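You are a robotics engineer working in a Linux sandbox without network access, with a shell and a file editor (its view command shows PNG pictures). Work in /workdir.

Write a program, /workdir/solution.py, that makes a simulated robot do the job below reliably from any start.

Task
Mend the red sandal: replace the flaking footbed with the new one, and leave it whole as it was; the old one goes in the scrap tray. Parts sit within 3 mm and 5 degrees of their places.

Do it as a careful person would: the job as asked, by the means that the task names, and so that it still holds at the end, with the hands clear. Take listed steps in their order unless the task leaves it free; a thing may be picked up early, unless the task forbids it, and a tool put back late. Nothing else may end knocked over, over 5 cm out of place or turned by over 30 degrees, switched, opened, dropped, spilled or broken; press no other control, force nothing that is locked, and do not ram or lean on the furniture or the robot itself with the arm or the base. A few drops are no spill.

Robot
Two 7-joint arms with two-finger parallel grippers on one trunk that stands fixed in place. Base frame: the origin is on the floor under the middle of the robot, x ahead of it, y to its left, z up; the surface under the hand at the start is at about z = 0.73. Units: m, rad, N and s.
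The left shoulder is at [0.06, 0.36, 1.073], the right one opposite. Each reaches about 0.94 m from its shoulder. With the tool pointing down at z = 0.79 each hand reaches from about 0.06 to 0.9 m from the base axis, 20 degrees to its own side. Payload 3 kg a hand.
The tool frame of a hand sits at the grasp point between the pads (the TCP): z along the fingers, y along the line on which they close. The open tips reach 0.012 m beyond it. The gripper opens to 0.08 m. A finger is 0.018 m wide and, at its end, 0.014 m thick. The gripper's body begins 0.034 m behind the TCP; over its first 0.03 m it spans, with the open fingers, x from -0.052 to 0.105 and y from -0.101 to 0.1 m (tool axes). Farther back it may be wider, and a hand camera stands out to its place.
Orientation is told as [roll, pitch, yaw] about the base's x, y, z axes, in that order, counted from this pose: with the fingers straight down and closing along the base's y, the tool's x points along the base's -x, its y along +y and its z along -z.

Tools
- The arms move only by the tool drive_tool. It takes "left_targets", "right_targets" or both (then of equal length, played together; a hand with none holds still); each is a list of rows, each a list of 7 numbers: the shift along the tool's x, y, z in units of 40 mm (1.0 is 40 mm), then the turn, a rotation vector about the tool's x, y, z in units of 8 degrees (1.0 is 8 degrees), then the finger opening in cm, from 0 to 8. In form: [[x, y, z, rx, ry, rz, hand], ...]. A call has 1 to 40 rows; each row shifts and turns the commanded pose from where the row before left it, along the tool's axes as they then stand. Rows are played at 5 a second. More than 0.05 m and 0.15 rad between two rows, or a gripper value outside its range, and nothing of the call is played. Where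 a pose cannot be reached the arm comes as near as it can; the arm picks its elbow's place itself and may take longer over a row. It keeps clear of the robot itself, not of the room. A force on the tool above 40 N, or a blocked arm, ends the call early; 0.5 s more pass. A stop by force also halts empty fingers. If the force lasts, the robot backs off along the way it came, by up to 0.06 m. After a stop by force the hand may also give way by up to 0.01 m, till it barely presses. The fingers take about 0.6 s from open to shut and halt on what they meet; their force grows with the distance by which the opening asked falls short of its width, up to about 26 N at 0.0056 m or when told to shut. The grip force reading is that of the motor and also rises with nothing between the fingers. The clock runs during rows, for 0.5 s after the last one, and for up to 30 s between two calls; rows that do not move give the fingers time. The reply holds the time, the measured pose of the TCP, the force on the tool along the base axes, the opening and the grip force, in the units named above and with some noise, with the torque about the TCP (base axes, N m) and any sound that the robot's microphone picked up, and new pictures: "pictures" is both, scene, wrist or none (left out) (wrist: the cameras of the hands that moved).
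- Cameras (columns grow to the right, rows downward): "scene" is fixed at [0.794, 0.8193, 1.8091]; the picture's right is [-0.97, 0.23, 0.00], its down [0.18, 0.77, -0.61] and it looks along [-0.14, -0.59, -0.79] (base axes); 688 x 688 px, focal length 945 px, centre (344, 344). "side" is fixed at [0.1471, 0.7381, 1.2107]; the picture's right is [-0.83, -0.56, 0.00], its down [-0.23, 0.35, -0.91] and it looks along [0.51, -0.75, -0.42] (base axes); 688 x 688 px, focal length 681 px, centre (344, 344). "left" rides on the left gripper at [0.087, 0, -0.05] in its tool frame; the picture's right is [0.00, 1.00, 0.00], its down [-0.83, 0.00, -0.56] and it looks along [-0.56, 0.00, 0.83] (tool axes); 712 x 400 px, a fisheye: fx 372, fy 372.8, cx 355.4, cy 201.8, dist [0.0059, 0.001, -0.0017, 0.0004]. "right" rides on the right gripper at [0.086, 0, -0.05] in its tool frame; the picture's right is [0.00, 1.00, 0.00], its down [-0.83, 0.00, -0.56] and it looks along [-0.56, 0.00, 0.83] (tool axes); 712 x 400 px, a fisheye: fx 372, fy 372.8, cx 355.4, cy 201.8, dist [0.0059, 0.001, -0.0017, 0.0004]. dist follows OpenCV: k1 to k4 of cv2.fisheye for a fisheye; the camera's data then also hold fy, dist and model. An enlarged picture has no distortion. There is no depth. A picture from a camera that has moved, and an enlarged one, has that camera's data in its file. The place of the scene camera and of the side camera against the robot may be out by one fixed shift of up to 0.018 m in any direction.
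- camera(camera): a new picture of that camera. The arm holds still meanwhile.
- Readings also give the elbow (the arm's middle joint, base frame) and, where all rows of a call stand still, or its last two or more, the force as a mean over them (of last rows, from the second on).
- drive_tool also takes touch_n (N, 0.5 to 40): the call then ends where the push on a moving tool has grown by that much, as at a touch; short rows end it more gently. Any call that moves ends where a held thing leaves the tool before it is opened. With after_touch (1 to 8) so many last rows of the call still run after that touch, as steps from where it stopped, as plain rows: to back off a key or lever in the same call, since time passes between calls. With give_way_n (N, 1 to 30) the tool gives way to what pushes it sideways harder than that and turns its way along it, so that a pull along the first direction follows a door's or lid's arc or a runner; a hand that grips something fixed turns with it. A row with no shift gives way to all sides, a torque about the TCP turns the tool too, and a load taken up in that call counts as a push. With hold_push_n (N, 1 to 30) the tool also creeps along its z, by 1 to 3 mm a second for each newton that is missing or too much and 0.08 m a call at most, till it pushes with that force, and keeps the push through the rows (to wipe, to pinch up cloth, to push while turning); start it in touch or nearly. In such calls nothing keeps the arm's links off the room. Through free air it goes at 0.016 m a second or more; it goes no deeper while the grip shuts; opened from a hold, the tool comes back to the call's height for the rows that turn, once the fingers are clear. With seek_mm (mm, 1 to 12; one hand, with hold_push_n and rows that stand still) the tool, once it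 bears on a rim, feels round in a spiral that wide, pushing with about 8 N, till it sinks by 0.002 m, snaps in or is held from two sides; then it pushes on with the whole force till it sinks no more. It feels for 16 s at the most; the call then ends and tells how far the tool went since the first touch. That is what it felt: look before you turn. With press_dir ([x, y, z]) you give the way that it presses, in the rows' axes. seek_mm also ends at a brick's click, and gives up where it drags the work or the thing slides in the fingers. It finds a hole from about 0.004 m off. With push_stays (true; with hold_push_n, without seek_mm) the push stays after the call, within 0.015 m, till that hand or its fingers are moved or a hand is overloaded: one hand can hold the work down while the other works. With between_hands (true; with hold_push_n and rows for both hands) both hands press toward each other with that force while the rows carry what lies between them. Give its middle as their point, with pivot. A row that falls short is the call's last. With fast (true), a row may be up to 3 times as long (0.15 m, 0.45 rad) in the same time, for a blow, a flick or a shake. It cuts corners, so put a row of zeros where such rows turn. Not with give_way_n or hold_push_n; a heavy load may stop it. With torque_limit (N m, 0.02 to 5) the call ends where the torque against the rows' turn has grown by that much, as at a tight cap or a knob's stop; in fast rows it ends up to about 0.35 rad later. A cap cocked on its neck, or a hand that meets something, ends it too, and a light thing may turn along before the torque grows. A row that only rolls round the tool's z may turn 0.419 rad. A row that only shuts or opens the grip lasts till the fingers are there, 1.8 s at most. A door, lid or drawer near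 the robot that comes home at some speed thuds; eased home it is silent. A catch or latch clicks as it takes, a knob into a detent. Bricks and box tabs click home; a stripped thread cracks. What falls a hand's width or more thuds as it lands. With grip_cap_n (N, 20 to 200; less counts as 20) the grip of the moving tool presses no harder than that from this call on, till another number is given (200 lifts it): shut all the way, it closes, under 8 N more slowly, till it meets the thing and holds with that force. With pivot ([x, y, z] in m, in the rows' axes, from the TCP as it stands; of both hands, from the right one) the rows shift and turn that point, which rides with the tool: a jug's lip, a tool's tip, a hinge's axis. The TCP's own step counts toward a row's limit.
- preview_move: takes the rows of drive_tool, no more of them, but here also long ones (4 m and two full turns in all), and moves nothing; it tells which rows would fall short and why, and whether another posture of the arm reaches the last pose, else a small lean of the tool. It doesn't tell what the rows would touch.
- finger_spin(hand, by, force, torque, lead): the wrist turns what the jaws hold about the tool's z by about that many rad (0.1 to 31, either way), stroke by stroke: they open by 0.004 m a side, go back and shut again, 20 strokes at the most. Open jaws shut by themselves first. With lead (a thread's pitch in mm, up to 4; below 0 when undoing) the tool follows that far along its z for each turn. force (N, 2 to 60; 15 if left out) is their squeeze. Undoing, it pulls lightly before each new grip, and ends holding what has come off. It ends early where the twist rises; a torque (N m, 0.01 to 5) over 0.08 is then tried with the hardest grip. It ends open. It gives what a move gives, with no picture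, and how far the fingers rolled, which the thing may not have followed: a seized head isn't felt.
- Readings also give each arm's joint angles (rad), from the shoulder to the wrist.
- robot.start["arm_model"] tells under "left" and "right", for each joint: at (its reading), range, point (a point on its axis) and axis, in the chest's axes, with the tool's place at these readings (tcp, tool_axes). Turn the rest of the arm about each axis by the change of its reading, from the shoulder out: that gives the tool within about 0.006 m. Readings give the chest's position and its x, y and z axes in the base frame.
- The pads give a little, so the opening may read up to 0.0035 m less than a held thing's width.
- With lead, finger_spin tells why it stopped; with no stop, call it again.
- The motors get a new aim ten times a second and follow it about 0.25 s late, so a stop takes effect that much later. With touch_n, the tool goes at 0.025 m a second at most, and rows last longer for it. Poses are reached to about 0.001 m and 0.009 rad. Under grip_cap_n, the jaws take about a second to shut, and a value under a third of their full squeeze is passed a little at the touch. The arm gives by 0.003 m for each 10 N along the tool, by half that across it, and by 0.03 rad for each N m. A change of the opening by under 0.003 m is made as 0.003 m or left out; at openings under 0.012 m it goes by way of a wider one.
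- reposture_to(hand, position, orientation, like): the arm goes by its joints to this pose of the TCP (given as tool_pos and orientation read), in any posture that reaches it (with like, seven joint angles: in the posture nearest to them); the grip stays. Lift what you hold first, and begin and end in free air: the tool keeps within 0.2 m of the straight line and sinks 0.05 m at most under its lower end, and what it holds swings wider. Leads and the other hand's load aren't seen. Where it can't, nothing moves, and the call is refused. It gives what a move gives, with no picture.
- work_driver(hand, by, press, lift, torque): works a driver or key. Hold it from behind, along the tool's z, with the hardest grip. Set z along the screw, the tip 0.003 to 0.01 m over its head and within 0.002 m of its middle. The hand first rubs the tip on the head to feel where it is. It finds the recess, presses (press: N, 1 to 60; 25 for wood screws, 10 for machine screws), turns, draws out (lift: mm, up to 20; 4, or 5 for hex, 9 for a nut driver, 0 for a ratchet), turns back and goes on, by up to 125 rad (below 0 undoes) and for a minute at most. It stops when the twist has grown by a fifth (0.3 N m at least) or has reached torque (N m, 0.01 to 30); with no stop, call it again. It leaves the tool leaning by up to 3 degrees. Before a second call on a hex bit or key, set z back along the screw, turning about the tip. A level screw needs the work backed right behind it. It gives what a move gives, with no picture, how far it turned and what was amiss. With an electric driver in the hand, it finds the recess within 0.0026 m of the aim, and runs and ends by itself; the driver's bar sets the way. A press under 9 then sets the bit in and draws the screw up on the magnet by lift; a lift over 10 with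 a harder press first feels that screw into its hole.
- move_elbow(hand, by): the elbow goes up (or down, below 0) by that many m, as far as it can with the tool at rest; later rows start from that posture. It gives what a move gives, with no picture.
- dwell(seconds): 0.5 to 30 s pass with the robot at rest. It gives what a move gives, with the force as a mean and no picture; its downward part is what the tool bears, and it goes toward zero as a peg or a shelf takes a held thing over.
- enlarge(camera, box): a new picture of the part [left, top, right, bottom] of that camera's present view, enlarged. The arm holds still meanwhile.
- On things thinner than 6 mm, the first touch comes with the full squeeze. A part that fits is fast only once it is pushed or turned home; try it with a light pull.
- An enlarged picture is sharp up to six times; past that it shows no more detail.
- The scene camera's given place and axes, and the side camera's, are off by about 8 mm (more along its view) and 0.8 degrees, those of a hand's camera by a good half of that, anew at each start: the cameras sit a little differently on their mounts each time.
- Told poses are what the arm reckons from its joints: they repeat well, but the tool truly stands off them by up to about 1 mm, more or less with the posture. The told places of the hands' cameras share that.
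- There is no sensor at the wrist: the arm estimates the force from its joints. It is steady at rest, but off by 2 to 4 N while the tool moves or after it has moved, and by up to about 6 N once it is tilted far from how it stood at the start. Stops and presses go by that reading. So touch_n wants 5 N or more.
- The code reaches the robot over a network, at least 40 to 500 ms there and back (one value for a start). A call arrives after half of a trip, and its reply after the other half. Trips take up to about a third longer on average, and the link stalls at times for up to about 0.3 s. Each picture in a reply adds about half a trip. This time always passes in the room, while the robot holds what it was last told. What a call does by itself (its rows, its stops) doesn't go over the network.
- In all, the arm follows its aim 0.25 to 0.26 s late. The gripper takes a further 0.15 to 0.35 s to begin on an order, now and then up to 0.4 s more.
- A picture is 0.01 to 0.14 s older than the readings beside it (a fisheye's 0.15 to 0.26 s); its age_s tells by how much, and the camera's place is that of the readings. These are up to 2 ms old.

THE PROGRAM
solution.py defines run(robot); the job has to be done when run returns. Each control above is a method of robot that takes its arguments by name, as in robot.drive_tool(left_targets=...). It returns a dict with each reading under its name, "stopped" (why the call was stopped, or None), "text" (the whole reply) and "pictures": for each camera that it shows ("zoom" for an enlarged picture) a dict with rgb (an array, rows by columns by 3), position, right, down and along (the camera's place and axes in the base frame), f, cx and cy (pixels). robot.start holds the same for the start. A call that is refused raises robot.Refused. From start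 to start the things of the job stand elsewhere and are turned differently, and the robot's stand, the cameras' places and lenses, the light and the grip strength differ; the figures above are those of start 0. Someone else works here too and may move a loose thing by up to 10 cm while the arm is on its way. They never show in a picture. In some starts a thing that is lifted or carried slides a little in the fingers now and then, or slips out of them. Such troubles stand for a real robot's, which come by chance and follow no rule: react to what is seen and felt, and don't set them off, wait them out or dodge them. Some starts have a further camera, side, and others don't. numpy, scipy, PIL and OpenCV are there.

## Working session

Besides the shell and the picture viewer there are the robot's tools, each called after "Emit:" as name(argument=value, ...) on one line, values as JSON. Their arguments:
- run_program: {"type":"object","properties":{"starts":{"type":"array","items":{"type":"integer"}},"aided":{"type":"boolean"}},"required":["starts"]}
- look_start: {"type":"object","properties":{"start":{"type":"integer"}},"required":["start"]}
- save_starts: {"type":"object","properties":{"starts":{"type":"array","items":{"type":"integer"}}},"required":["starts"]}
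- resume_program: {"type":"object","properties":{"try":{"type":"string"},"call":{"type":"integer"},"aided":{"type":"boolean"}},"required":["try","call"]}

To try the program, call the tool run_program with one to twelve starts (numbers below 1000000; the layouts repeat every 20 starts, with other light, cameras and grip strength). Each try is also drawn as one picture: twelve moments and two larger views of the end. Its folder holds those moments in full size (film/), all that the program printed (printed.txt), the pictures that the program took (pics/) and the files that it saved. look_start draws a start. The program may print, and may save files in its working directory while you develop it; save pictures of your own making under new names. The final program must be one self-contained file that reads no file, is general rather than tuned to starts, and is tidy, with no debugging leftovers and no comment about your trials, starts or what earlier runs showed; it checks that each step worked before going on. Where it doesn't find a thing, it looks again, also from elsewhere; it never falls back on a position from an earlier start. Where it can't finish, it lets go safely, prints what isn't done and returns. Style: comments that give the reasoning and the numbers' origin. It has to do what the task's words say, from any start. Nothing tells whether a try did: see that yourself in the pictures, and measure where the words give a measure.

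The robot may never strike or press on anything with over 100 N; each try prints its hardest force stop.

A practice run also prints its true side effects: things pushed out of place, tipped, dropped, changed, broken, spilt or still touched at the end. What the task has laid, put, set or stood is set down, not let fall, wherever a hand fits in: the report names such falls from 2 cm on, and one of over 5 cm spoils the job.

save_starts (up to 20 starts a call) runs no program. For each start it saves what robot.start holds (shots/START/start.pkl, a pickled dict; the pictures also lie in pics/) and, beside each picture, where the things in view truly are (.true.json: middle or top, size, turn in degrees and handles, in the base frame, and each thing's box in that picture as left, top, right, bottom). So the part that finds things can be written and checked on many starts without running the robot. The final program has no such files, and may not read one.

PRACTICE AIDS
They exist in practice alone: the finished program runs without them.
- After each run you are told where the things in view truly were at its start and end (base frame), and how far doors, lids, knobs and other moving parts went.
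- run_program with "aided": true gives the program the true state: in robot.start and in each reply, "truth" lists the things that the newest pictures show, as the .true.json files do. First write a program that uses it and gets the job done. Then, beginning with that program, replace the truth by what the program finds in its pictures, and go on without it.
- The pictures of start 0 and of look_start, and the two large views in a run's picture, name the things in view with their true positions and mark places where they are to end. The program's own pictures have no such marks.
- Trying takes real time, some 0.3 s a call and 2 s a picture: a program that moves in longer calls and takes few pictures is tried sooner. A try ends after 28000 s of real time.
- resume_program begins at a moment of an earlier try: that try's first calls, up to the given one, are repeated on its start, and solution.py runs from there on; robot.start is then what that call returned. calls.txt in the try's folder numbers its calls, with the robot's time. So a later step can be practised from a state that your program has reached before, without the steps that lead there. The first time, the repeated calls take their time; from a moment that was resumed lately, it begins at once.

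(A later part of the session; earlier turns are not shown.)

```bash
cd /workdir; head -c 24000 src/f_job.py
```

```text
# ---------------------------------------------------------------------------------------------
# The job
# ---------------------------------------------------------------------------------------------

# From 70 mm back along the fingers, a gripping place lies in the middle of the hand's picture.
BACK = shift(z=-70 * MM)
# A mesh at its true pose has about half of its outline on edges, a misplaced one under a third.
SEEN, SURE = 0.3, 0.42
# Spreads, shifts then turns. A thing that lies flat is sought this far around where it was:
FLAT = np.array([3 * MM, 3 * MM, 0.7 * MM, 0.15 * DEG, 0.15 * DEG, 2 * DEG])
# In the tool frame, a part sits about as it was gripped, or it has slid between the pads
# and turned about the line that joins them; in the other ways they keep it.
FIRM = np.array([1 * MM, 0.7 * MM, 0.1 * MM, 0.7 * DEG, 1 * DEG, 1 * DEG])
SLID = np.array([3 * MM, 0.7 * MM, 4 * MM, 0.7 * DEG, 4 * DEG, 1 * DEG])
# Points across the top of the tray, which keep a leaning hand's camera from dipping into it.
TRAY_LID = level(np.mgrid[-0.15:0.151:0.015, -0.09:0.091:0.015].reshape(2, -1).T, 0.035)
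NOTHING = np.zeros((0, 3))
ATTEMPTS = 6


class Job:
    def __init__(self, robot):
        readings = dict(robot.start)
        self.hands = self.left, self.right = Hand(robot, readings, 'left'), Hand(robot, readings, 'right')
        self.scene = Scene()
        self.setbacks = Setback, robot.Refused
        self.random = np.random.default_rng(0)
        # How often the present step has failed, and where the sandal stood at first.
        self.attempt, self.home = 0, None

    def other(self, hand):
        return self.right if hand is self.left else self.left

    # ----- getting about

    def is_clear(self, pose, cloud, opening, margin=1.5 * MM):
        """Whether a hand at a pose keeps off the table and off the points of a cloud."""
        boxes = hand_boxes(opening)
        return apply(pose, corners(boxes))[:, 2].min() > self.scene.height and clearance(boxes, pose, cloud) > margin

    def travel(self, hand, goal, land=True):
        """Go up, across and, to land, down to a pose. The way is no higher than it takes to
        pass everything: what slips out of the fingers then has the least way to fall."""
        other = self.other(hand)
        shell = np.concatenate([np.linspace(*corners(box[None]).reshape(2, 4, 3), 8) for box in hand_boxes(other.opening)])
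        cloud = np.vstack([self.scene.cloud(hand.load), apply(other.pose, shell.reshape(-1, 3))])
        boxes = hand_boxes(max(hand.opening, hand.gap))
        if hand.load:
            held = apply(hand.hold, hand.load.mesh.vertices)
            boxes = np.concatenate([boxes, [[held.min(0), held.max(0)]]])
        start, margin = hand.pose, (7 if hand.load else 15) * MM
        for height in min(start[2, 3], goal[2, 3]) + 0.004 * np.arange(36) ** 1.3:
            A, B = (raised(T, max(height - T[2, 3], 0)) for T in (start, goal))
            if all(clearance(boxes, T, cloud) > margin for T in [A] + hand.path(A, B, 15 * MM)):
                return hand.move(A, B, goal if land else B)
        raise Setback(f'the {hand.name} hand finds no clear way')

    def rest(self, hand):
        """Take an idle hand up and to its own side, straight ahead of its shoulder."""
        home = shift(0.57, hand.side * 0.34, TABLE_HEIGHT + 0.28) @ pointing(hand.easy_yaw)
        if distance(hand.pose, home) > 0.02:
            self.travel(hand, home)
            hand.swing_elbow()

    # ----- seeing

    def look(self, hand, thing=None):
        """Views from where the hand is, with a closer one of a thing that is small."""
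        if hand.load:
            self.scene.put(hand.load, hand.pose @ hand.hold)
        return hand.look(thing.mesh, thing.pose) if thing else hand.look()

    def survey(self):
        """Pictures of the whole table from 0.42 m. The hands stay above 1.03 m, over the
        leaflet, and apart. The fingers hide other spots each time, and others at each attempt."""
        views = []
        for hand in self.hands:
            yaw = -hand.side * (self.attempt % 3) * 20 * DEG
            for x, y, elevation in ((0.82, 0.18, 70), (0.62, 0.32, 85), (0.40, 0.24, 85)) if not hand.load else ():
                self.travel(hand, aimed([x, hand.side * y, TABLE_HEIGHT], yaw, elevation * DEG, 0.42))
                views += hand.look()
        return views

    def look_around(self, hand, thing):
        """Views of a thing from 0.28 m and from three sides, as far as the hand gets there."""
        views = []
        self.rest(self.other(hand))
        for yaw in np.array([45, -45, -135]) + (self.attempt % 3 and self.random.uniform(-30, 30)):
            pose = aimed(thing.centre, hand.side * yaw * DEG, 70 * DEG, 0.28)
            if self.is_clear(pose, self.scene.cloud(), hand.opening, 0.02) and hand.can_reach([pose]):
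                self.travel(hand, pose)
                hand.swing_elbow()
                views += self.look(hand, thing)
        return views

    def detect(self, thing, views, heights, reach=np.inf, loose=False):
        """Search pictures for a thing that lies at about one of the heights over the table and
        within reach of where it was. A loose one may lie askew or have toppled. Returns the best
        pose and its support."""
        scene, mesh = self.scene, thing.mesh
        pitch = np.clip(mesh.radius / 8, 4 * MM, 15 * MM)
        places = np.mgrid[0.2:1.0:pitch, -0.7:0.7:pitch].reshape(2, -1).T
        if reach < np.inf:
            places = places[np.linalg.norm(places - thing.pose[:2, 3], axis=1) < reach + pitch]
        for twin in scene.caps if thing in scene.caps else ():
            if twin is not thing:
                places = places[np.linalg.norm(places - twin.centre[:2], axis=1) > 10 * MM]
        places = np.vstack([level(places, scene.height + height) for height in heights])
        if thing.round:
            # It makes much the same spot however it lies, which spares the search elsewhere.
            spots = [pose[:3, 3] for _, pose in candidates(mesh, views, np.eye(4), np.zeros(1), places, 5)]
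            places = places[cKDTree(spots).query(places)[0] < 12 * MM]
        stride = max(10 * DEG, pitch / mesh.radius)
        spreads = [np.array([pitch / 2, pitch / 2, 3 * MM, 0.1 * DEG, 0.1 * DEG, 0.4 * stride]),
                   np.array([pitch / 2, pitch / 2, 6 * MM, 6 * DEG, 6 * DEG, 0.4 * stride])][:1 + loose]
        guesses = [(0.0, scene.sandal.pose @ thing.seat)] if loose else []
        for rest in thing.rests:
            symmetry = thing.symmetry if abs(rest[2, 2]) > 0.99 else 1
            guesses += candidates(mesh, views, rest, np.arange(0, 2 * np.pi / symmetry, stride), places, 3)
        others = scene.shapes(thing) if loose else []
        fits = [(*fit_tightest(mesh, pose, views, spreads, shift(*apply(pose, mesh.centre)), others), score)
                for score, pose in guesses if score > -np.inf]
        pose, support, _ = max(fits, key=lambda f: f[1] + 0.2 * f[2] / len(views))
        if thing.pose is not None and lean(pose) < 45 * DEG:
            # Of the turns that look alike, it keeps the one nearest to what it had.
            pose = min((pose @ turn(z=2 * np.pi * k / thing.symmetry) for k in range(thing.symmetry)),
                       key=lambda T: abs(wrap(heading(T) - heading(thing.pose))))
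        return pose, support

    def track(self, thing, views):
        """Correct a thing's pose by new views; a seated part goes with the whole sandal. The
        tray shows hardly more than its rim, which does not tell its height."""
        scene = self.scene
        thing = scene.sandal if thing in scene.seated else thing
        pose, spread = thing.pose, FLAT * [1, 1, 1, 1, 1, not thing.round]
        if thing is scene.tray:
            pose, spread = shift(*pose[:2, 3], scene.height) @ turn(z=heading(pose)), FLAT * [1, 1, 0, 0, 0, 1]
        pose, support = fit(thing.mesh, pose, views, spread, others=scene.shapes(thing))
        thing.lost = support < SEEN
        if thing.lost:
            raise Setback(f'{thing.name} is not where it was')
        scene.put(thing, pose)

    def get_bearings(self, sandal):
        """Find the things, learn how the cameras sit, and map the table."""
        scene = self.scene
        views = self.survey()
        for hand in self.hands:
            own = [view for view in views if view.camera is hand.camera]
            hand.camera.learn_tint(own)
            calibrate(own)
        for thing, height in ((sandal, 0), (scene.tray, 0), (scene.new, 16 * MM)):
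            pose, support = self.detect(thing, views, [height])
            if support < SEEN:
                raise Setback(f'{thing.name} is not to be seen')
            scene.put(thing, pose)
        scene.map_table(views)
        # Seen from opposite sides, an error in a camera's axes cannot pass for a shift.
        close = [view for hand in self.hands for view in self.look_around(hand, sandal)]
        if len(close) < 4:
            raise Setback('the sandal cannot be seen from enough sides')
        pose = calibrate(close, sandal.mesh, sandal.pose)
        if any(fit(sandal.mesh, pose, [view], FLAT / 5)[1] < SEEN for view in close):
            raise Setback('the pictures do not agree on the sandal')
        scene.height = pose[2, 3]
        scene.put(sandal, shift(*pose[:3, 3]) @ turn(z=heading(pose)))
        self.track(scene.tray, views)
        self.track(scene.new, views)
        self.home, scene.stand = sandal.pose, scene.new.pose

    # ----- gripping

    def choose(self, part, targets, grips, hands=None, avoid=NOTHING):
        """The first target, with the best hand and grip, for which the hand fits and reaches
        at both ends. At the target it also keeps off the points to avoid. Best is an early grip
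        with 5 mm of room, a wrist far from its stops, and the hand on whose side the work is.
        If a step keeps failing, chance varies the choice."""
        cloud = self.scene.cloud(part)
        usable = [(0.1 * rank + (not self.is_clear(part.pose @ grip, cloud, part.opening, 5 * MM))
                   + (self.attempt > 1) * self.random.random(), grip)
                  for rank, grip in enumerate(grips) if self.is_clear(part.pose @ grip, cloud, part.opening)]
        cloud, previews = np.vstack([cloud, avoid]), 0
        for target in islice(targets, 600 if usable else 0):
            def cost(option):
                hand, rank, grip = option
                middle = (part.pose[1, 3] + target[1, 3]) / 2 - self.scene.sandal.pose[1, 3]
                twist = max(abs(hand.angles(T @ grip)[2] - hand.easy_yaw) for T in (part.pose, target))
                return rank + 2 * max(twist - 100 * DEG, 0) + 20 * max(-hand.side * middle, 0)

            for hand, _, grip in sorted(((hand, *option) for hand in hands or self.hands for option in usable), key=cost):
                if previews < 40 and self.is_clear(target @ grip, cloud, part.opening):
                    previews += 1
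                    self.rest(self.other(hand))
                    if hand.can_reach([part.pose @ grip @ BACK, part.pose @ grip, target @ grip]):
                        return hand, grip, target
        raise Setback(f'no grip on {part.name} serves')

    def take_hold(self, hand, part, grip):
        """Look at a part from above its grip, go down on it and shut the fingers. Where the
        other hand is to come close, the elbow goes out to make room for its forearm."""
        hand.opening = part.opening
        self.travel(hand, part.pose @ grip @ BACK)
        hand.swing_elbow(0.5 if self.scene.is_fast(part) else 0)
        self.track(part, self.look(hand, None if part in self.scene.seated else part))
        pose = part.pose @ grip
        hand.move(pose @ shift(z=-55 * MM))
        if hand.creep(pose):
            raise Setback(f'something is in the way at {part.name}')
        hand.settle(pose, 0.8 * MM)
        hand.set_fingers(0)
        if abs(hand.gap - part.width) > 4 * MM:
            raise Setback(f'the fingers missed {part.name}')
        hand.load, hand.hold = part, inv(hand.pose) @ part.pose

    def hold_down(self, holder, cap):
        """Bear on the toe strap with shut fingertips, leaning away from the hand at the cap.
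        The nearer to the cap, the less the sandal levers; this leaves 12 mm between the hands."""
        x, y = (0, -6) if cap.seat[0, 3] > 0 else (-7, 8)
        tilt = (35 + 6 * (self.attempt % 2)) * DEG
        spot = (self.scene.toe.pose @ shift(x * MM, -holder.side * y * MM, 41 * MM)
                @ pointing(-holder.side * 90 * DEG, tilt) @ shift(-9 * MM, 0, -FINGERTIP))
        holder.opening = 0
        self.travel(holder, spot @ BACK)
        holder.move(spot @ shift(z=-15 * MM))
        holder.move(raised(spot, 2 * MM), stride=4 * MM)
        if holder.press(9, 12 * MM) < 6:
            raise Setback('the sandal cannot be held down')

    def pick(self, part, targets, grips=None, avoid=NOTHING):
        """Grip a part and draw it straight up, 2 mm past the posts' tips; returns the hand and
        the target that it can bring the part to. A cap holds on with about 10 N, more than the
        sandal weighs, so the other hand holds the sandal down meanwhile."""
        scene, fast, hands = self.scene, self.scene.is_fast(part), None
        if fast:
            part.pose = scene.sandal.pose @ part.seat
            grips, hands = part.grips[:1], [self.left if part.seat[1, 3] > 0 else self.right]
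        hand, grip, target = self.choose(part, targets, grips or part.grips, hands, avoid)
        self.take_hold(hand, part, grip)
        holder = self.other(hand)
        if fast:
            self.hold_down(holder, part)
        low, hand.sounds = hand.pose, ''
        if fast:
            # The sandal levers the pull threefold onto the holder, which may just trip the 40 N stop.
            hand.drive(hand.path(low, raised(low, 8 * MM), 1.2 * MM))
            if part in scene.seated and 'pop' not in hand.sounds:
                hand.creep(low)
                raise Setback(f'{part.name} did not pop off')
        if hand.drive(hand.path(hand.pose, raised(low, 17 * MM), 2 * MM)):
            raise Setback(f'{part.name} did not come up')
        scene.set_seated(part, False)
        if fast:
            holder.move(raised(holder.pose, 6 * MM), stride=2 * MM)
            holder.move(holder.pose @ BACK)
            self.rest(holder)
        if abs(hand.gap - part.width) > 5 * MM:
            raise Setback(f'{part.name} slipped in the fingers')
        return hand, target

    def see_hold(self, hand, views):
        """Measure how the part sits in the fingers; returns whether it is seen there. The foam
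        pad is squashed to their opening, which reads 1.4 mm less than the width they hold."""
        scene, part, tool = self.scene, hand.load, views[0].tool
        squash = np.diag([1, (hand.gap + 1.4 * MM) / (36 * MM) if part is scene.pad else 1, 1, 1])
        for spreads in ((FIRM, SLID), (SLID, SLID * [3, 1, 2, 1, 4, 1])):
            pose, support = fit_tightest(part.mesh, tool @ squash @ hand.hold, views, spreads, tool @ squash,
                                         scene.shapes(part, scene.sandal))
            if support > SEEN:
                hand.hold = inv(tool @ squash) @ pose
                part.pose = tool @ hand.hold
                return True
        return False

    def let_go(self, hand):
        """Open, back off along the fingers and look at the part from there."""
        part = hand.load
        self.scene.put(part, hand.pose @ hand.hold)
        hand.load = None
        hand.set_fingers(part.opening)
        hand.move(hand.pose @ BACK, stride=15 * MM)
        return self.look(hand, part)

    # ----- moving parts

    def hover(self, hand, base, place):
        """Bring the held part over a place on the sandal or the tray, 7 mm higher than posts
        and rim, and measure both. The new footbed will hide the sole, so it stops short first."""
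        part = hand.load

        def over():
            return raised(base.pose @ place, 41 * MM - place[2, 3]) @ inv(hand.hold)

        if part is self.scene.new:
            self.travel(hand, shift(y=hand.side * 0.11) @ over(), land=False)
            views = self.look(hand)
            self.see_hold(hand, views)
            self.track(base, views)
        self.travel(hand, over())
        views = self.look(hand, part)
        if not self.see_hold(hand, views):
            raise Setback(f'{part.name} is not to be seen in the fingers')
        if part is not self.scene.new:
            self.track(base, views)
        # Fingertips that come 2 mm too deep at the very end only stop the hand that much early.
        if not self.is_clear(raised(base.pose @ place @ inv(hand.hold), 2 * MM), self.scene.cloud(part), part.opening, 0):
            raise Setback(f'{part.name} has slid too far in the fingers')
        hand.move(over())
        hand.settle(over(), 0.35 * MM)

    def free_places(self, part):
        """Poses on bare table with 30 mm of room around the part, the nearest first. A strap
        is too tall to pass a footbed over, so it keeps off the lane between tray and new footbed."""
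        scene = self.scene
        room = scene.room(part)
        places = level(np.mgrid[0.28:0.8:0.015, -0.6:0.6:0.015].reshape(2, -1).T, scene.height)
        places = places[room(places) > 30 * MM]
        cost = np.linalg.norm(places - part.pose[:3, 3], axis=1)
        if part in (scene.toe, scene.ankle):
            lane = np.linspace(scene.sandal.pose[:3, 3], [scene.tray.pose[:3, 3], scene.new.pose[:3, 3]], 30)
            cost += 4 * np.maximum(0.18 - cKDTree(lane.reshape(-1, 3)).query(places)[0], 0)
        upright = turn(z=heading(part.pose))
        outline = apply(upright, part.mesh.cloud[::len(part.mesh.cloud) // 100 + 1])
        for place in places[np.argsort(cost)]:
            if room(outline + place).min() > 30 * MM:
                for yaw in (0, 90, -90) if part.round else (0,):
                    yield shift(*place) @ upright @ turn(z=yaw * DEG)

    def tray_places(self, part):
        """Poses along the middle of the tray, the lesser turn first. The fingertips reach 6.5 mm
        below a footbed, so it is let go 9 mm over the tray's floor, which is 4 mm thick."""
        return sorted((self.scene.tray.pose @ shift(z=13 * MM) @ turn(z=yaw) for yaw in (0, np.pi)),
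                      key=lambda T: angle(T, part.pose))

    def put_down(self, hand, target):
        """Lower the held part to 1 mm over a pose, or till it or the hand is about to touch."""
        part = hand.load

        def release():
            pose = raised(target, MM) @ inv(hand.hold)
            lowest = apply(pose, corners(hand_boxes(part.opening)))[:, 2].min()
            return raised(pose, max(self.scene.height + MM - lowest, 0))

        self.travel(hand, raised(release(), 10 * MM))
        self.see_hold(hand, self.look(hand, part))
        hand.creep(release())
        views = self.let_go(hand)
        part.pose = target
        return views

    def set_aside(self, part):
        """Take a part off the sandal and stand it on the table."""
        hand, target = self.pick(part, self.free_places(part), avoid=apply(self.scene.tray.pose, TRAY_LID))
        self.track(part, self.put_down(hand, target))

    def scrap(self, part):
        """Lay the old footbed in the tray."""
        tray = self.scene.tray
        if self.scene.is_scrapped():
            return
        hand, target = self.pick(part, self.tray_places(part))
        place = inv(tray.pose) @ target
        self.hover(hand, tray, place)
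        views = self.put_down(hand, tray.pose @ place)
        part.pose = tray.pose @ raised(place, -9 * MM)
        self.track(part, views)
        self.track(tray, views)
        if not self.scene.is_scrapped():
            raise Setback(f'{part.name} does not lie in the tray')

    def put_on(self, part):
        """Lower a part onto its posts, or the pad into its hole; press a cap till it clicks."""
        scene, sandal = self.scene, self.scene.sandal
        if part in scene.seated:
            return
        turns = sorted(wrap(np.arange(part.symmetry) * 2 * np.pi / part.symmetry), key=abs) if part.round else [0]
        hand, target = self.pick(part, [sandal.pose @ part.seat @ turn(z=a) for a in turns])
        place = inv(sandal.pose) @ target
        self.hover(hand, sandal, place)
        goal = sandal.pose @ place @ inv(hand.hold)
        if part in scene.caps:
            hand.sounds = ''
            hand.creep(raised(goal, 2.5 * MM))
            if distance(hand.pose, goal) > 5 * MM:
                raise Setback(f'{part.name} missed its post')
            force = hand.press(20, 12 * MM, until='snap')
            # The arm has given by 0.3 mm for each newton, and would jump when the fingers open.
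            hand.move(raised(hand.pose, max(force, 0) * 0.3 * MM))
            if 'snap' not in hand.sounds:
                raise Setback(f'{part.name} did not click')
        else:
            hand.creep(goal)
            # The holes have 0.7 mm of play. If one catches on a post's tip, feel around for it.
            for offset in circle(0, 0, MM, 4):
                if distance(hand.pose, goal) > 4 * MM and hand.gap > part.width / 2:
                    aim = shift(*offset) @ goal
                    hand.move(raised(aim, hand.pose[2, 3] - goal[2, 3] + 4 * MM), stride=2 * MM)
                    hand.creep(aim)
            if distance(hand.pose, goal) > 4 * MM:
                raise Setback(f'{part.name} does not go down on its seat')
        views = self.let_go(hand)
        scene.set_seated(part, True)
        self.track(part, views)
        spread = np.array([1 * MM, 1 * MM, 1.5 * MM, 1.5 * DEG, 1.5 * DEG, 1 * DEG * (not part.round)])
        part.pose, support = fit(part.mesh, part.pose, views, spread, others=scene.shapes(part))
        good = support > SEEN and scene.sits_right(part)
        scene.put(sandal, sandal.pose)
        if not good:
            raise Setback(f'{part.name} does not seem to sit right')

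    # ----- sliding the sandal

    def rooms(self, stations):
        """The room around the sandal at stations (x, y, yaw)."""
        sandal = self.scene.sandal
        outline = sandal.mesh.cloud[::25, :2] @ [1, 1j]
        points = outline * np.exp(1j * stations[..., 2:]) + stations[..., :1] + 1j * stations[..., 1:2]
        return self.scene.room(sandal)(np.stack([points.real, points.imag], -1)).min(-1)

    def route(self, goal):
        """Poses of the sandal on a way with one bend that keeps clear of everything."""
        pose = self.scene.sandal.pose
        start = np.array([*pose[:2, 3], heading(pose)])
        end = np.array([*goal[:2, 3], wrap(heading(goal), start[2])])
        bends = start + self.random.random((150, 3)) * (end - start) + self.random.normal(size=(150, 3)) * [0.04, 0.04, 0.1]
        ways = np.concatenate([np.linspace(start, bends, 15), np.linspace(bends, end, 15)]).swapaxes(0, 1)
        rooms = self.rooms(ways)
        lengths = np.linalg.norm(np.diff(ways, axis=1) * [1, 1, 0.1], axis=2).sum(1)
        best = np.argmin(50 * (np.maximum(0.03 - rooms, 0) ** 2).sum(1) + 0.2 * lengths)
        if rooms[best].min() < min(8 * MM, rooms[best, [0, -1]].min() - MM):
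            raise Setback('there is no clear way for the sandal')
        return [shift(x, y, pose[2, 3]) @ turn(z=yaw) for x, y, yaw in ways[best]]

    def slide(self, sandal, goal):
        """Guide the sandal over the table by its toe strap, without lifting it."""
        hand, grip, _ = self.choose(sandal, [goal], sandal.grips)
        self.take_hold(hand, sandal, grip)
        stages = [hand.pose] + [T @ inv(hand.hold) for T in self.route(goal)]
        hand.follow([T for A, B in zip(stages, stages[1:]) for T in hand.path(A, B, 12 * MM)])
        self.track(sandal, self.let_go(hand))

    def turn_to_work(self, sandal):
        ""
```

```bash
cd /workdir; tail -c +24001 src/f_job.py
```

```text
"Toe away from the robot and near its middle, so that each hand has a side to itself."""
        stations = level(np.mgrid[0.44:0.7:0.01, -0.12:0.125:0.01].reshape(2, -1).T, 0)
        merit = np.minimum(self.rooms(stations), 0.06) - 0.2 * np.hypot(stations[:, 0] - 0.5, stations[:, 1])
        self.slide(sandal, shift(*stations[merit.argmax(), :2], self.scene.height))

    def put_back(self, sandal):
        """Back to where it stood, unless someone has moved something there meanwhile."""
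        if self.rooms(np.array([*self.home[:2, 3], heading(self.home)])) > 3 * MM:
            self.slide(sandal, self.home)

    # ----- setbacks

    def back_off(self, hand):
        """Free a hand of all but a part that it carries. A part that is down on its seat stays
        there, since a cap that has clicked unheard would take the sandal along."""
        scene, part = self.scene, hand.load
        if part:
            # Fingers that have just lost their part need another moment to shut.
            hand.set_fingers(0)
            scene.put(part, hand.pose @ hand.hold)
            if hand.gap > 1.5 * MM and part is not scene.sandal and scene.misfit(part)[0] > 5 * MM:
                scene.set_seated(part, False)
                return
        hand.load = None
        if hand.opening == 0 and hand.gap > 1.5 * MM:
            hand.set_fingers(min(hand.gap + 16 * MM, 80 * MM))
        if hand.pose[2, 3] < scene.height + 0.12:
            hand.drive(hand.path(hand.pose, hand.pose @ BACK, 15 * MM))

    def unload(self, hand):
        """Put a carried part down: a footbed on its stand or in the tray, others on the table."""
        scene, part = self.scene, hand.load
        self.rest(self.other(hand))
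        cloud = scene.cloud(part)
        berths = [scene.stand] if part is scene.new else self.tray_places(part) if part is scene.old else []
        for target in berths + list(islice(self.free_places(part), 60)):
            pose = raised(target, 10 * MM) @ inv(hand.hold)
            if self.is_clear(pose, cloud, part.opening) and hand.can_reach([pose]):
                return self.put_down(hand, target)
        raise Setback(f'there is nowhere to put {part.name}')

    def find(self, thing):
        """Look for a thing within 0.16 m of where it was, since it may have been moved by 0.1 m
        or have fallen; failing that, all over the table. Then look at it closely. A part may lie
        on the table, the tray's floor or the stand, or on the sole and its posts."""
        scene, loose = self.scene, thing in self.scene.parts
        heights = (2 * MM, 24 * MM) if loose else (0,)

        def looks():
            views = []
            for hand in sorted(self.hands, key=lambda hand: -hand.side * thing.centre[1]):
                if len(views) < 2 and not hand.load:
                    views += self.look_around(hand, thing)
            return views or self.survey()

        clicked = thing in scene.seated
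        if loose:
            scene.set_seated(thing, False)
        views = looks()
        pose, support = self.detect(thing, views, heights, 0.16, loose)
        if support < SURE:
            pose, support = max((pose, support), self.detect(thing, views + self.survey(), heights, np.inf, loose),
                                key=lambda found: found[1])
        before = thing.pose
        scene.put(thing, pose)
        views = looks()
        pose, support = self.detect(thing, views, heights, 10 * MM, loose)
        scene.put(thing, pose if support > SEEN else before)
        if support < SEEN:
            raise Setback(f'{thing.name} is not to be found')
        if loose and scene.misfit(thing)[0] < 10 * MM:
            self.track(scene.sandal, views)
            scene.set_seated(thing, scene.sits_right(thing) and (clicked or thing not in scene.caps))
        elif not loose:
            self.track(thing, views)

    def stand_up(self, part):
        """Turn a toppled part back about the line between the pads. Near the table the hand can
        lean 20 degrees towards its camera and 40 away from it, so a lying part comes to within
        30 degrees of upright, and settles on its base from there."""
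        fall = np.arctan2(-part.pose[2, 0], part.pose[2, 2])
        ways = [shift(*part.mesh.centre) @ turn(y=-fall) @ grip for grip in grips((0, 0, 0), (0, 180), (-40, 20), (0,))]
        tipped = part.mesh.toppled(fall - np.clip(fall, -60 * DEG, 60 * DEG))
        hand, target = self.pick(part, (raised(place, 2 * MM) @ tipped for place in self.free_places(part)), ways)
        self.put_down(hand, target)
        self.find(part)

    def recover(self, thing):
        """Get both hands free and learn again where the sandal and a thing are."""
        scene = self.scene
        for hand in self.hands:
            self.back_off(hand)
        if self.home is None:
            return
        scene.sandal.lost |= thing is scene.sandal or thing in scene.seated
        for base in (scene.sandal, scene.tray):
            if base.lost:
                self.find(base)
        for hand in self.hands:
            if hand.load:
                self.unload(hand)
        if thing is not scene.sandal:
            self.find(thing)
            for _ in range(3):
                if lean(thing.pose) > 50 * DEG:
                    self.stand_up(thing)

    # ----- the whole

    def insist(self, action, thing):
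        """Do a step, and after a setback recover and repeat it. Returns whether it got done."""
        for attempt in range(ATTEMPTS):
            self.attempt = attempt
            try:
                if attempt:
                    self.recover(thing)
                action(thing)
                return True
            except self.setbacks as setback:
                print(f'Setback: {setback}.')
        return False

    def clear_hands(self):
        """Put down what is held and take both hands away, as far as that can be done."""
        for move in (self.back_off, lambda hand: hand.load and self.unload(hand), self.rest):
            for hand in self.hands:
                with suppress(*self.setbacks):
                    move(hand)

    def mend(self):
        """The caps hold the straps, and the pad's peg goes through the footbed into the sole."""
        scene = self.scene
        steps = ([('find', self.get_bearings, scene.sandal), ('turn', self.turn_to_work, scene.sandal)]
                 + [('take off', self.set_aside, part) for part in scene.caps + [scene.ankle, scene.toe, scene.pad]]
                 + [('throw out', self.scrap, scene.old)]
                 + [('put on', self.put_on, part) for part in [scene.new, scene.pad, scene.toe, scene.ankle] + scene.caps[::-1]]
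                 + [('put back', self.put_back, scene.sandal)])
        while steps and self.insist(*steps[0][1:]):
            steps.pop(0)
        self.clear_hands()
        print('Not done: ' + ', '.join(f'{verb} {thing.name}' for verb, _, thing in steps) if steps else 'Done.')


def run(robot):
    Job(robot).mend()
```

```bash
cd /workdir; ls dev; cat dev/build.sh dev/ed.py dev/spy.py dev/lg.sh dev/show.py dev/mkfault.py; cat /tmp/plan1
```

```text
arm.py
base.py
build.sh
cal0.py
cal0L.npy
e1.py
e2.py
e3.py
e4.py
e5.py
e6.py
e7.py
e8.py
ed.py
fault.py
fb_outline.npy
geo.py
lg.sh
lib.py
meas1.py
mkfault.py
mock.py
models0.py
mont.py
nfpose.npy
sf.py
show.py
spy.py
stat0.py
stat1.py
t_find.py
vm.py
x1.py
x2.py
#!/bin/bash
cd /workdir
python3 - "$@" <<'P'
import glob,sys
s='\n\n'.join(open(f).read().rstrip('\n')+'\n' for f in sorted(glob.glob('src/[a-z]_*.py')))
for f in sys.argv[1:]: s+=open('dev/'+f+'.py').read()
open('solution.py','w').write(s); compile(s,'solution.py','exec')
P
def sub(f,a,b):
    s=open('/workdir/src/'+f).read(); assert s.count(a)==1,(f,a,s.count(a)); open('/workdir/src/'+f,'w').write(s.replace(a,b))
def between(f,a,b,new):
    s=open('/workdir/src/'+f).read(); assert s.count(a)==1,(f,a,s.count(a)); i=s.index(a); j=s.index(b,i+1); open('/workdir/src/'+f,'w').write(s[:i]+new+s[j:])

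# ======== development only ========
import pickle, os, time as _time, sys as _sys
_S = dict(n=0, truth=[], log=open('spy.txt', 'w'), job=None, calls=0, t0=_time.time(), last={})
def _log(*a):
    print('[%d %.0fs]' % (_S['calls'], _S['job'].left.readings['clock'] if _S['job'] else 0), *a, file=_S['log'], flush=True)
class _Robot:
    def __init__(s, r): s.r = r; s.start = r.start; s.Refused = r.Refused; s.note(r.start)
    def note(s, rep):
        tr = [t for t in rep.get('truth') or [] if 'centre' in t]
        if tr: _S['truth'] = tr
        if 'right_elbow' in rep: _S['elb'] = [min(_S.get('elb', [0, 0])[0], rep['right_elbow'][1]), max(_S.get('elb', [0, 0])[1], rep['left_elbow'][1])]
        for t in tr:
            if t['name'] in ('scrap tray', 'leaflet', 'red sandal sole'):
                o = _S['last'].get(t['name']); _S['last'][t['name']] = t['centre']
                if o and np.linalg.norm(np.subtract(o, t['centre'])) > (0.0015 if t['name'] != 'red sandal sole' else 0.006): _log('   ## moved', t['name'], o, t['centre'])
    def __getattr__(s, k):
        def f(**kw):
            t = _time.time(); rep = getattr(s.r, k)(**kw); q = _S.setdefault('T', {}).setdefault(k, [0, 0]); q[0] += 1; q[1] += _time.time() - t; _S['calls'] += 1; s.note(rep)
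            if k == 'drive_tool':
                ex = [l[:260] for l in rep['text'].split('\n') if not l.startswith(('left_', 'right_', 'chest', 'clock', 'stops so', 'left joints', 'right joints'))]
                if ex: _log('   ', ex)
            if k == 'reposture_to': _log('    reposture', kw['hand'], rep[kw['hand'] + '_joint angles'][2], rep[kw['hand'] + '_elbow'], rep['stopped'] or '')
            if rep.get('right_elbow', [0, 0])[1] < -0.385 and k == 'drive_tool': _log('    ELBOW', rep['right_elbow'], rep['right_tool_pos'], rep['right_joint angles'][2])
            if k == 'preview_move' and 'every row' not in rep['text']: _log('    preview:', rep['text'][:150].replace('\n', ' '))
            return rep
        return f
_NAMES = {'the sandal': 'red sandal sole', 'the scrap tray': 'scrap tray', 'the old footbed': 'flaking footbed', 'the new footbed': 'new footbed', 'the heel pad': 'heel pad', 'the toe strap': 'toe strap', 'the ankle strap': 'ankle strap'}
def _name(mesh):
    sc = _S['job'].scene
    for t in sc.parts + [sc.tray]:
        if t.mesh is mesh: return _NAMES.get(t.name, 'brass cap')
    return 'red sandal sole'
_CEN = {'red sandal sole': 17, 'scrap tray': 15, 'flaking footbed': 2.5, 'new footbed': 2.5, 'heel pad': 7.5, 'toe strap': 20.5, 'ankle strap': 32, 'brass cap': 6}
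def _err(name, T):
    c = apply(T, [0, 0, _CEN[name] * MM]); ts = [t for t in _S['truth'] if t['name'] == name]
    if not ts: return 'no truth'
    t = min(ts, key=lambda t: np.linalg.norm(c - t['centre']))
    return 'err %s yaw %.0f/%.0f tilt %.0f/%.0f' % (np.round((c - t['centre']) * 1000, 1), heading(T) / DEG, t['yaw'], lean(T) / DEG, t['tilt'])
_fit = fit
def fit(mesh, pose, views, spread, frame=None, others=(), **kw):
    T, sup = _fit(mesh, pose, views, spread, frame, others, **kw); name = _name(mesh); _S['n'] += 1
    d = inv(frame if frame is not None else shift(*pose[:3, 3]))
    rv = Rotation.from_matrix((d @ T @ inv(pose) @ inv(d))[:3, :3]).as_rotvec() / DEG
    by = _sys._getframe(1); by = by.f_back if by.f_code.co_name == 'fit_tightest' else by; by = by.f_back if by.f_code.co_name.startswith('<') else by; by = by.f_code.co_name
    _log('  fit %d %s %s sup %.2f moved %s %s %s' % (_S['n'], by, name, sup, np.round(((d @ T)[:3, 3] - (d @ pose)[:3, 3]) * 1000, 1), np.round(rv, 1), _err(name, T)))
    ids = []
    for v in views:
        if not hasattr(v, 'id'):
            v.id = _S['v'] = _S.get('v', 0) + 1
            pickle.dump(dict(lens=v.lens, place=v.tool[:3, 3], gap=v.gap, truth=_S['truth']), open('view%d.pkl' % v.id, 'wb'))
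        ids.append((v.id, v.camera.mount, v.camera.tint))
    sc = _S['job'].scene
    def key(m):
        for i, t in enumerate(sc.parts + [sc.tray]):
            if t.mesh is m: return i
        for parts, a in sc._assemblies.items():
            if a is m: return tuple(sc.parts.index(p) for p in parts)
    pickle.dump(dict(mesh=key(mesh), pose=pose, views=ids, spread=spread, frame=frame, others=[(key(m), P) for m, P in others], T=T, sup=sup, name=name, by=by), open('fit%d.pkl' % _S['n'], 'wb'))
    return T, sup
_cal = calibrate
def calibrate(views, mesh=None, pose=None):
    r = _cal(views, mesh, pose)
    _log('  calibrate %d views' % len(views), _err('red sandal sole', r) if mesh else '', [np.round((c.mount - MOUNT)[:3, 3] * 1000, 1) for c in {v.camera for v in views}])
    return r
def _wrap(cls, k, post=None):
    f = getattr(cls, k)
    def g(self, *a, **kw):
        d = [getattr(x, 'name', None) for x in a]
        if cls is Job: _log(k, [x for x in d if x], 'real %.0f' % (_time.time() - _S['t0']))
        try: r = f(self, *a, **kw)
        except Setback as e:
            _log('  !!', k, e); _log('     gaps', [round(h.gap * 1000, 1) for h in _S['job'].hands], [np.round(h.pose[:3, 3], 3) for h in _S['job'].hands]); raise
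        if post: post(self, a, r)
        return r
    g.__name__ = k; setattr(cls, k, g)
for _k in ('get_bearings', 'set_aside', 'scrap', 'put_on', 'slide', 'recover', 'find', 'unload', 'stand_up'):
    if hasattr(Job, _k): _wrap(Job, _k)
_wrap(Hand, 'press', lambda h, a, r: _log('  press', h.name, 'F %.1f' % r, np.round(h.pose[:3, 3], 4)))
_wrap(Hand, 'creep', lambda h, a, r: _log('  creep', h.name, 'stopped' if r else '', 'at', np.round(h.pose[:3, 3], 3), np.round(h.angles(h.pose) / DEG), 'off', np.round((h.pose - a[0])[:3, 3] * 1000, 1), 'F %.1f' % h.bearing))
_wrap(Hand, 'set_fingers', lambda h, a, r: a[0] or _log('  shut', h.name, 'gap %.1f' % (h.gap * 1000), 'gf', h.readings[h.name + '_gripper_force']))
_wrap(Hand, 'settle', lambda h, a, r: a[1] < 0.0005 and _log('  settle off', np.round((h.pose - a[0])[:3, 3] * 1000, 1), '%.2f deg' % (angle(h.pose, a[0]) / DEG)))
_det = Job.detect
def _d(self, thing, *a, **kw):
    T, sup = _det(self, thing, *a, **kw); _log('  DETECT', thing.name, 'sup %.2f' % sup, np.round(T[:3, 3], 3), _err(_name(thing.mesh), T)); return T, sup
Job.detect = _d
_isc = Job.is_clear
def _c(self, pose, cloud, opening, margin=1.5 * MM):
    if margin == 0: _log('  clearance %.1f' % (1000 * clearance(hand_boxes(opening), pose, cloud)))
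    return _isc(self, pose, cloud, opening, margin)
Job.is_clear = _c
_init = Job.__init__
def _i(self, robot): _init(self, robot); _S['job'] = self
Job.__init__ = _i
_run = run
def run(robot):
    r = _Robot(robot); _run(r)
    for c in ('scene', 'left', 'right'): r.camera(camera=c)
    _log('end real %.0f cpu %.0f' % (_time.time() - _S['t0'], _time.process_time()), {k: (v[0], round(v[1])) for k, v in _S['T'].items()}, 'elbows', _S['elb'])
#!/bin/bash
# lg.sh run from-pattern n
grep -v 'fit.*detect\|reposture\|gaps\|settle\|clearance\|ELBOW' /workdir/runs/$1/spy.txt | awk -v p="$2" -v k="${4:-1}" '$0~p{c++} c>=k' | cut -c1-${W:-170} | head -$3
exec(open('/workdir/dev/lib.py').read())
_SC=Scene()
def meshof(k):
    if isinstance(k,tuple):
        _SC.seated=[_SC.parts[i] for i in k]; return _SC.assembly()
    return (_SC.parts+[_SC.tray])[k].mesh
def loadfit(run,n):
    d='/workdir/runs/'+run; f=pickle.load(open(f'{d}/fit{n}.pkl','rb')); vs=[]
    for i,mount,tint in f['views']:
        v=pickle.load(open(f'{d}/view{i}.pkl','rb')); c=Camera(); c.mount=mount; c.tint=tint
        vs.append(View(v['lens'],c,v['place'],v['gap'])); vs[-1].truth=v['truth']
    f['views']=vs; f['mesh']=meshof(f['mesh']); f['others']=[(meshof(k),T) for k,T in f['others']]
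    return f
def picture(f,T=None,k=-1):
    v=f['views'][k]; T=f['T'] if T is None else T; sc=1.0 if v.rgb.shape[0]>500 else 2
    im=cv2.resize(v.rgb.astype(np.uint8),None,fx=sc,fy=sc,interpolation=cv2.INTER_CUBIC)
    p=Probes(v,f['mesh'],inv(v.pose)@T,triangles_in(v,f['others']),most=3000)
    if len(p.uv):
        pl,stn=p.read(0.001); ok=(stn*np.exp(-0.5*(pl/(1.5*np.hypot(0.7*p.metres,0.00025))[:,None])**2)).max(1)
        for (a,b),q in zip(p.uv,ok): cv2.circle(im,(int(((a+.5)*sc-.5)*16),int(((b+.5)*sc-.5)*16)),24,(0,255,255) if q>0.3 else (255,0,255),-1,cv2.LINE_AA,4)
    cv2.putText(im,'%s %.2f'%(f['by'],f['sup']),(5,25),0,0.9,(255,255,0),2)
    return cv2.resize(im,(int(im.shape[1]*450/im.shape[0]),450),interpolation=cv2.INTER_AREA)
def rows(ims,W=1700):
    out=[];cur=[]
    for im in ims+[None]:
        if im is None or sum(i.shape[1] for i in cur)+im.shape[1]>W:
            r=np.hstack(cur); out.append(r); cur=[]
        cur.append(im)
    w=max(r.shape[1] for r in out)
    Image.fromarray(np.vstack([np.pad(r,((0,0),(0,w-r.shape[1]),(0,0))) for r in out])).save('/tmp/m.png')
if __name__=='__main__':
    ims=[]; run=None
    for a in sys.argv[1:]:
        if '_start' in a: run=a; continue
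        n,*k=a.split(':'); ims.append(picture(loadfit(run,int(n)),k=int(k[0]) if k else -1))
    rows(ims)
import pickle,sys
# plan: {start: [(verb, part, kind, arg, nth)]}
plan=eval(open(sys.argv[1]).read()); out={}
for s,fs in plan.items():
    st=pickle.load(open(f'/workdir/shots/{s}/start.pkl','rb')); out[tuple(round(v,3) for v in list(st['left_tool_pos'])+list(st['right_tool_pos']))]=fs
open('/workdir/dev/fault.py','w').write('\n_PLAN = %r\n'%out+'''
_ins = Job.insist
def _in(self, action, thing):
    if 'plan' not in _S:
        st = self.left.robot.start; k = np.r_[st['left_tool_pos'], st['right_tool_pos']]
        _S['plan'] = list(_PLAN[min(_PLAN, key=lambda q: abs(k - q).max())]); _log('PLAN', _S['plan'])
    _S['step'] = (action.__name__, thing.name); _S['trav'] = 0
    for f in list(_S['plan']):
        if f[0] == action.__name__ and f[1] in thing.name and f[2] == 'move':
            sc = self.scene; t = [t for t in sc.parts + [sc.sandal, sc.tray] if f[3] in t.name][0]; dx, dy, a = f[4]
            sc.put(t, shift(dx, dy) @ t.pose @ turn(z=a * DEG)); _S['plan'].remove(f); _log('FAULT', f)
    return _ins(self, action, thing)
Job.insist = _in
_fol = Hand.follow
def _f(self, poses):
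    if self.load and _sys._getframe(2).f_code.co_name == 'travel':
        _S['trav'] += 1
        for f in _S['plan']:
            if f[0] == _S['step'][0] and f[1] in _S['step'][1] and f[2] == 'drop' and _S['trav'] >= f[4]:
                _S['plan'].remove(f); goal = self.pose[:2, 3] + f[3] * (poses[-1] - self.pose)[:2, 3]
                k = int(np.argmin([np.linalg.norm(T[:2, 3] - goal) - 0.1 * T[2, 3] for T in poses]))
                T = poses[k].copy(); T[:2, 3] = goal
                _fol(self, poses[:k] + self.path(poses[k - 1] if k else self.pose, T)); _log('FAULT', f, np.round((self.pose @ self.hold)[:3, 3], 3))
                self.set_fingers(self.load.opening); self.set_fingers(0); self.look()
                _log('   now', [(t['centre'], t['yaw'], t['tilt']) for t in _S['truth'] if t['name'] == _name(self.load.mesh)])
                raise Setback('induced slip')
    _fol(self, poses)
Hand.follow = _f
''')
{0:[('set_aside','left rear','drop',0.6,1),('put_on','right front','drop',0.5,1)],
1:[('set_aside','ankle','drop',0.7,1),('put_on','toe','drop',0.4,1)],
2:[('set_aside','toe','drop',0.4,1),('put_on','ankle','drop',0.6,1)],
3:[('set_aside','pad','drop',0.4,1),('put_on','pad','drop',0.85,1)],
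4:[('scrap','old','drop',0.1,1),('put_on','new','drop',0.7,1)],
5:[('scrap','old','drop',0.6,1),('put_on','new','drop',0.8,2)],
6:[('set_aside','left front','move','sandal',(0.04,-0.05,8)),('scrap','old','move','tray',(-0.06,0.05,10)),('put_on','right rear','move','right rear',(0.03,-0.06,0))],
7:[('put_on','new','move','new',(0.05,0.06,10)),('put_on','pad','move','pad',(-0.02,0.02,0)),('put_on','toe','move','sandal',(0.02,0.02,5))],
8:[('set_aside','left front','drop',0.0,1),('set_aside','right rear','drop',0.2,1),('put_on','left rear','drop',1.0,1)],
9:[('put_on','right rear','drop',0.8,1),('put_on','left front','drop',0.1,1),('put_on','left rear','drop',0.9,1)],
10:[('set_aside','ankle','drop',0.1,1),('put_on','toe','drop',0.9,1)],
11:[('scrap','old','drop',0.35,1),('put_on','new','drop',0.15,1)]}
```

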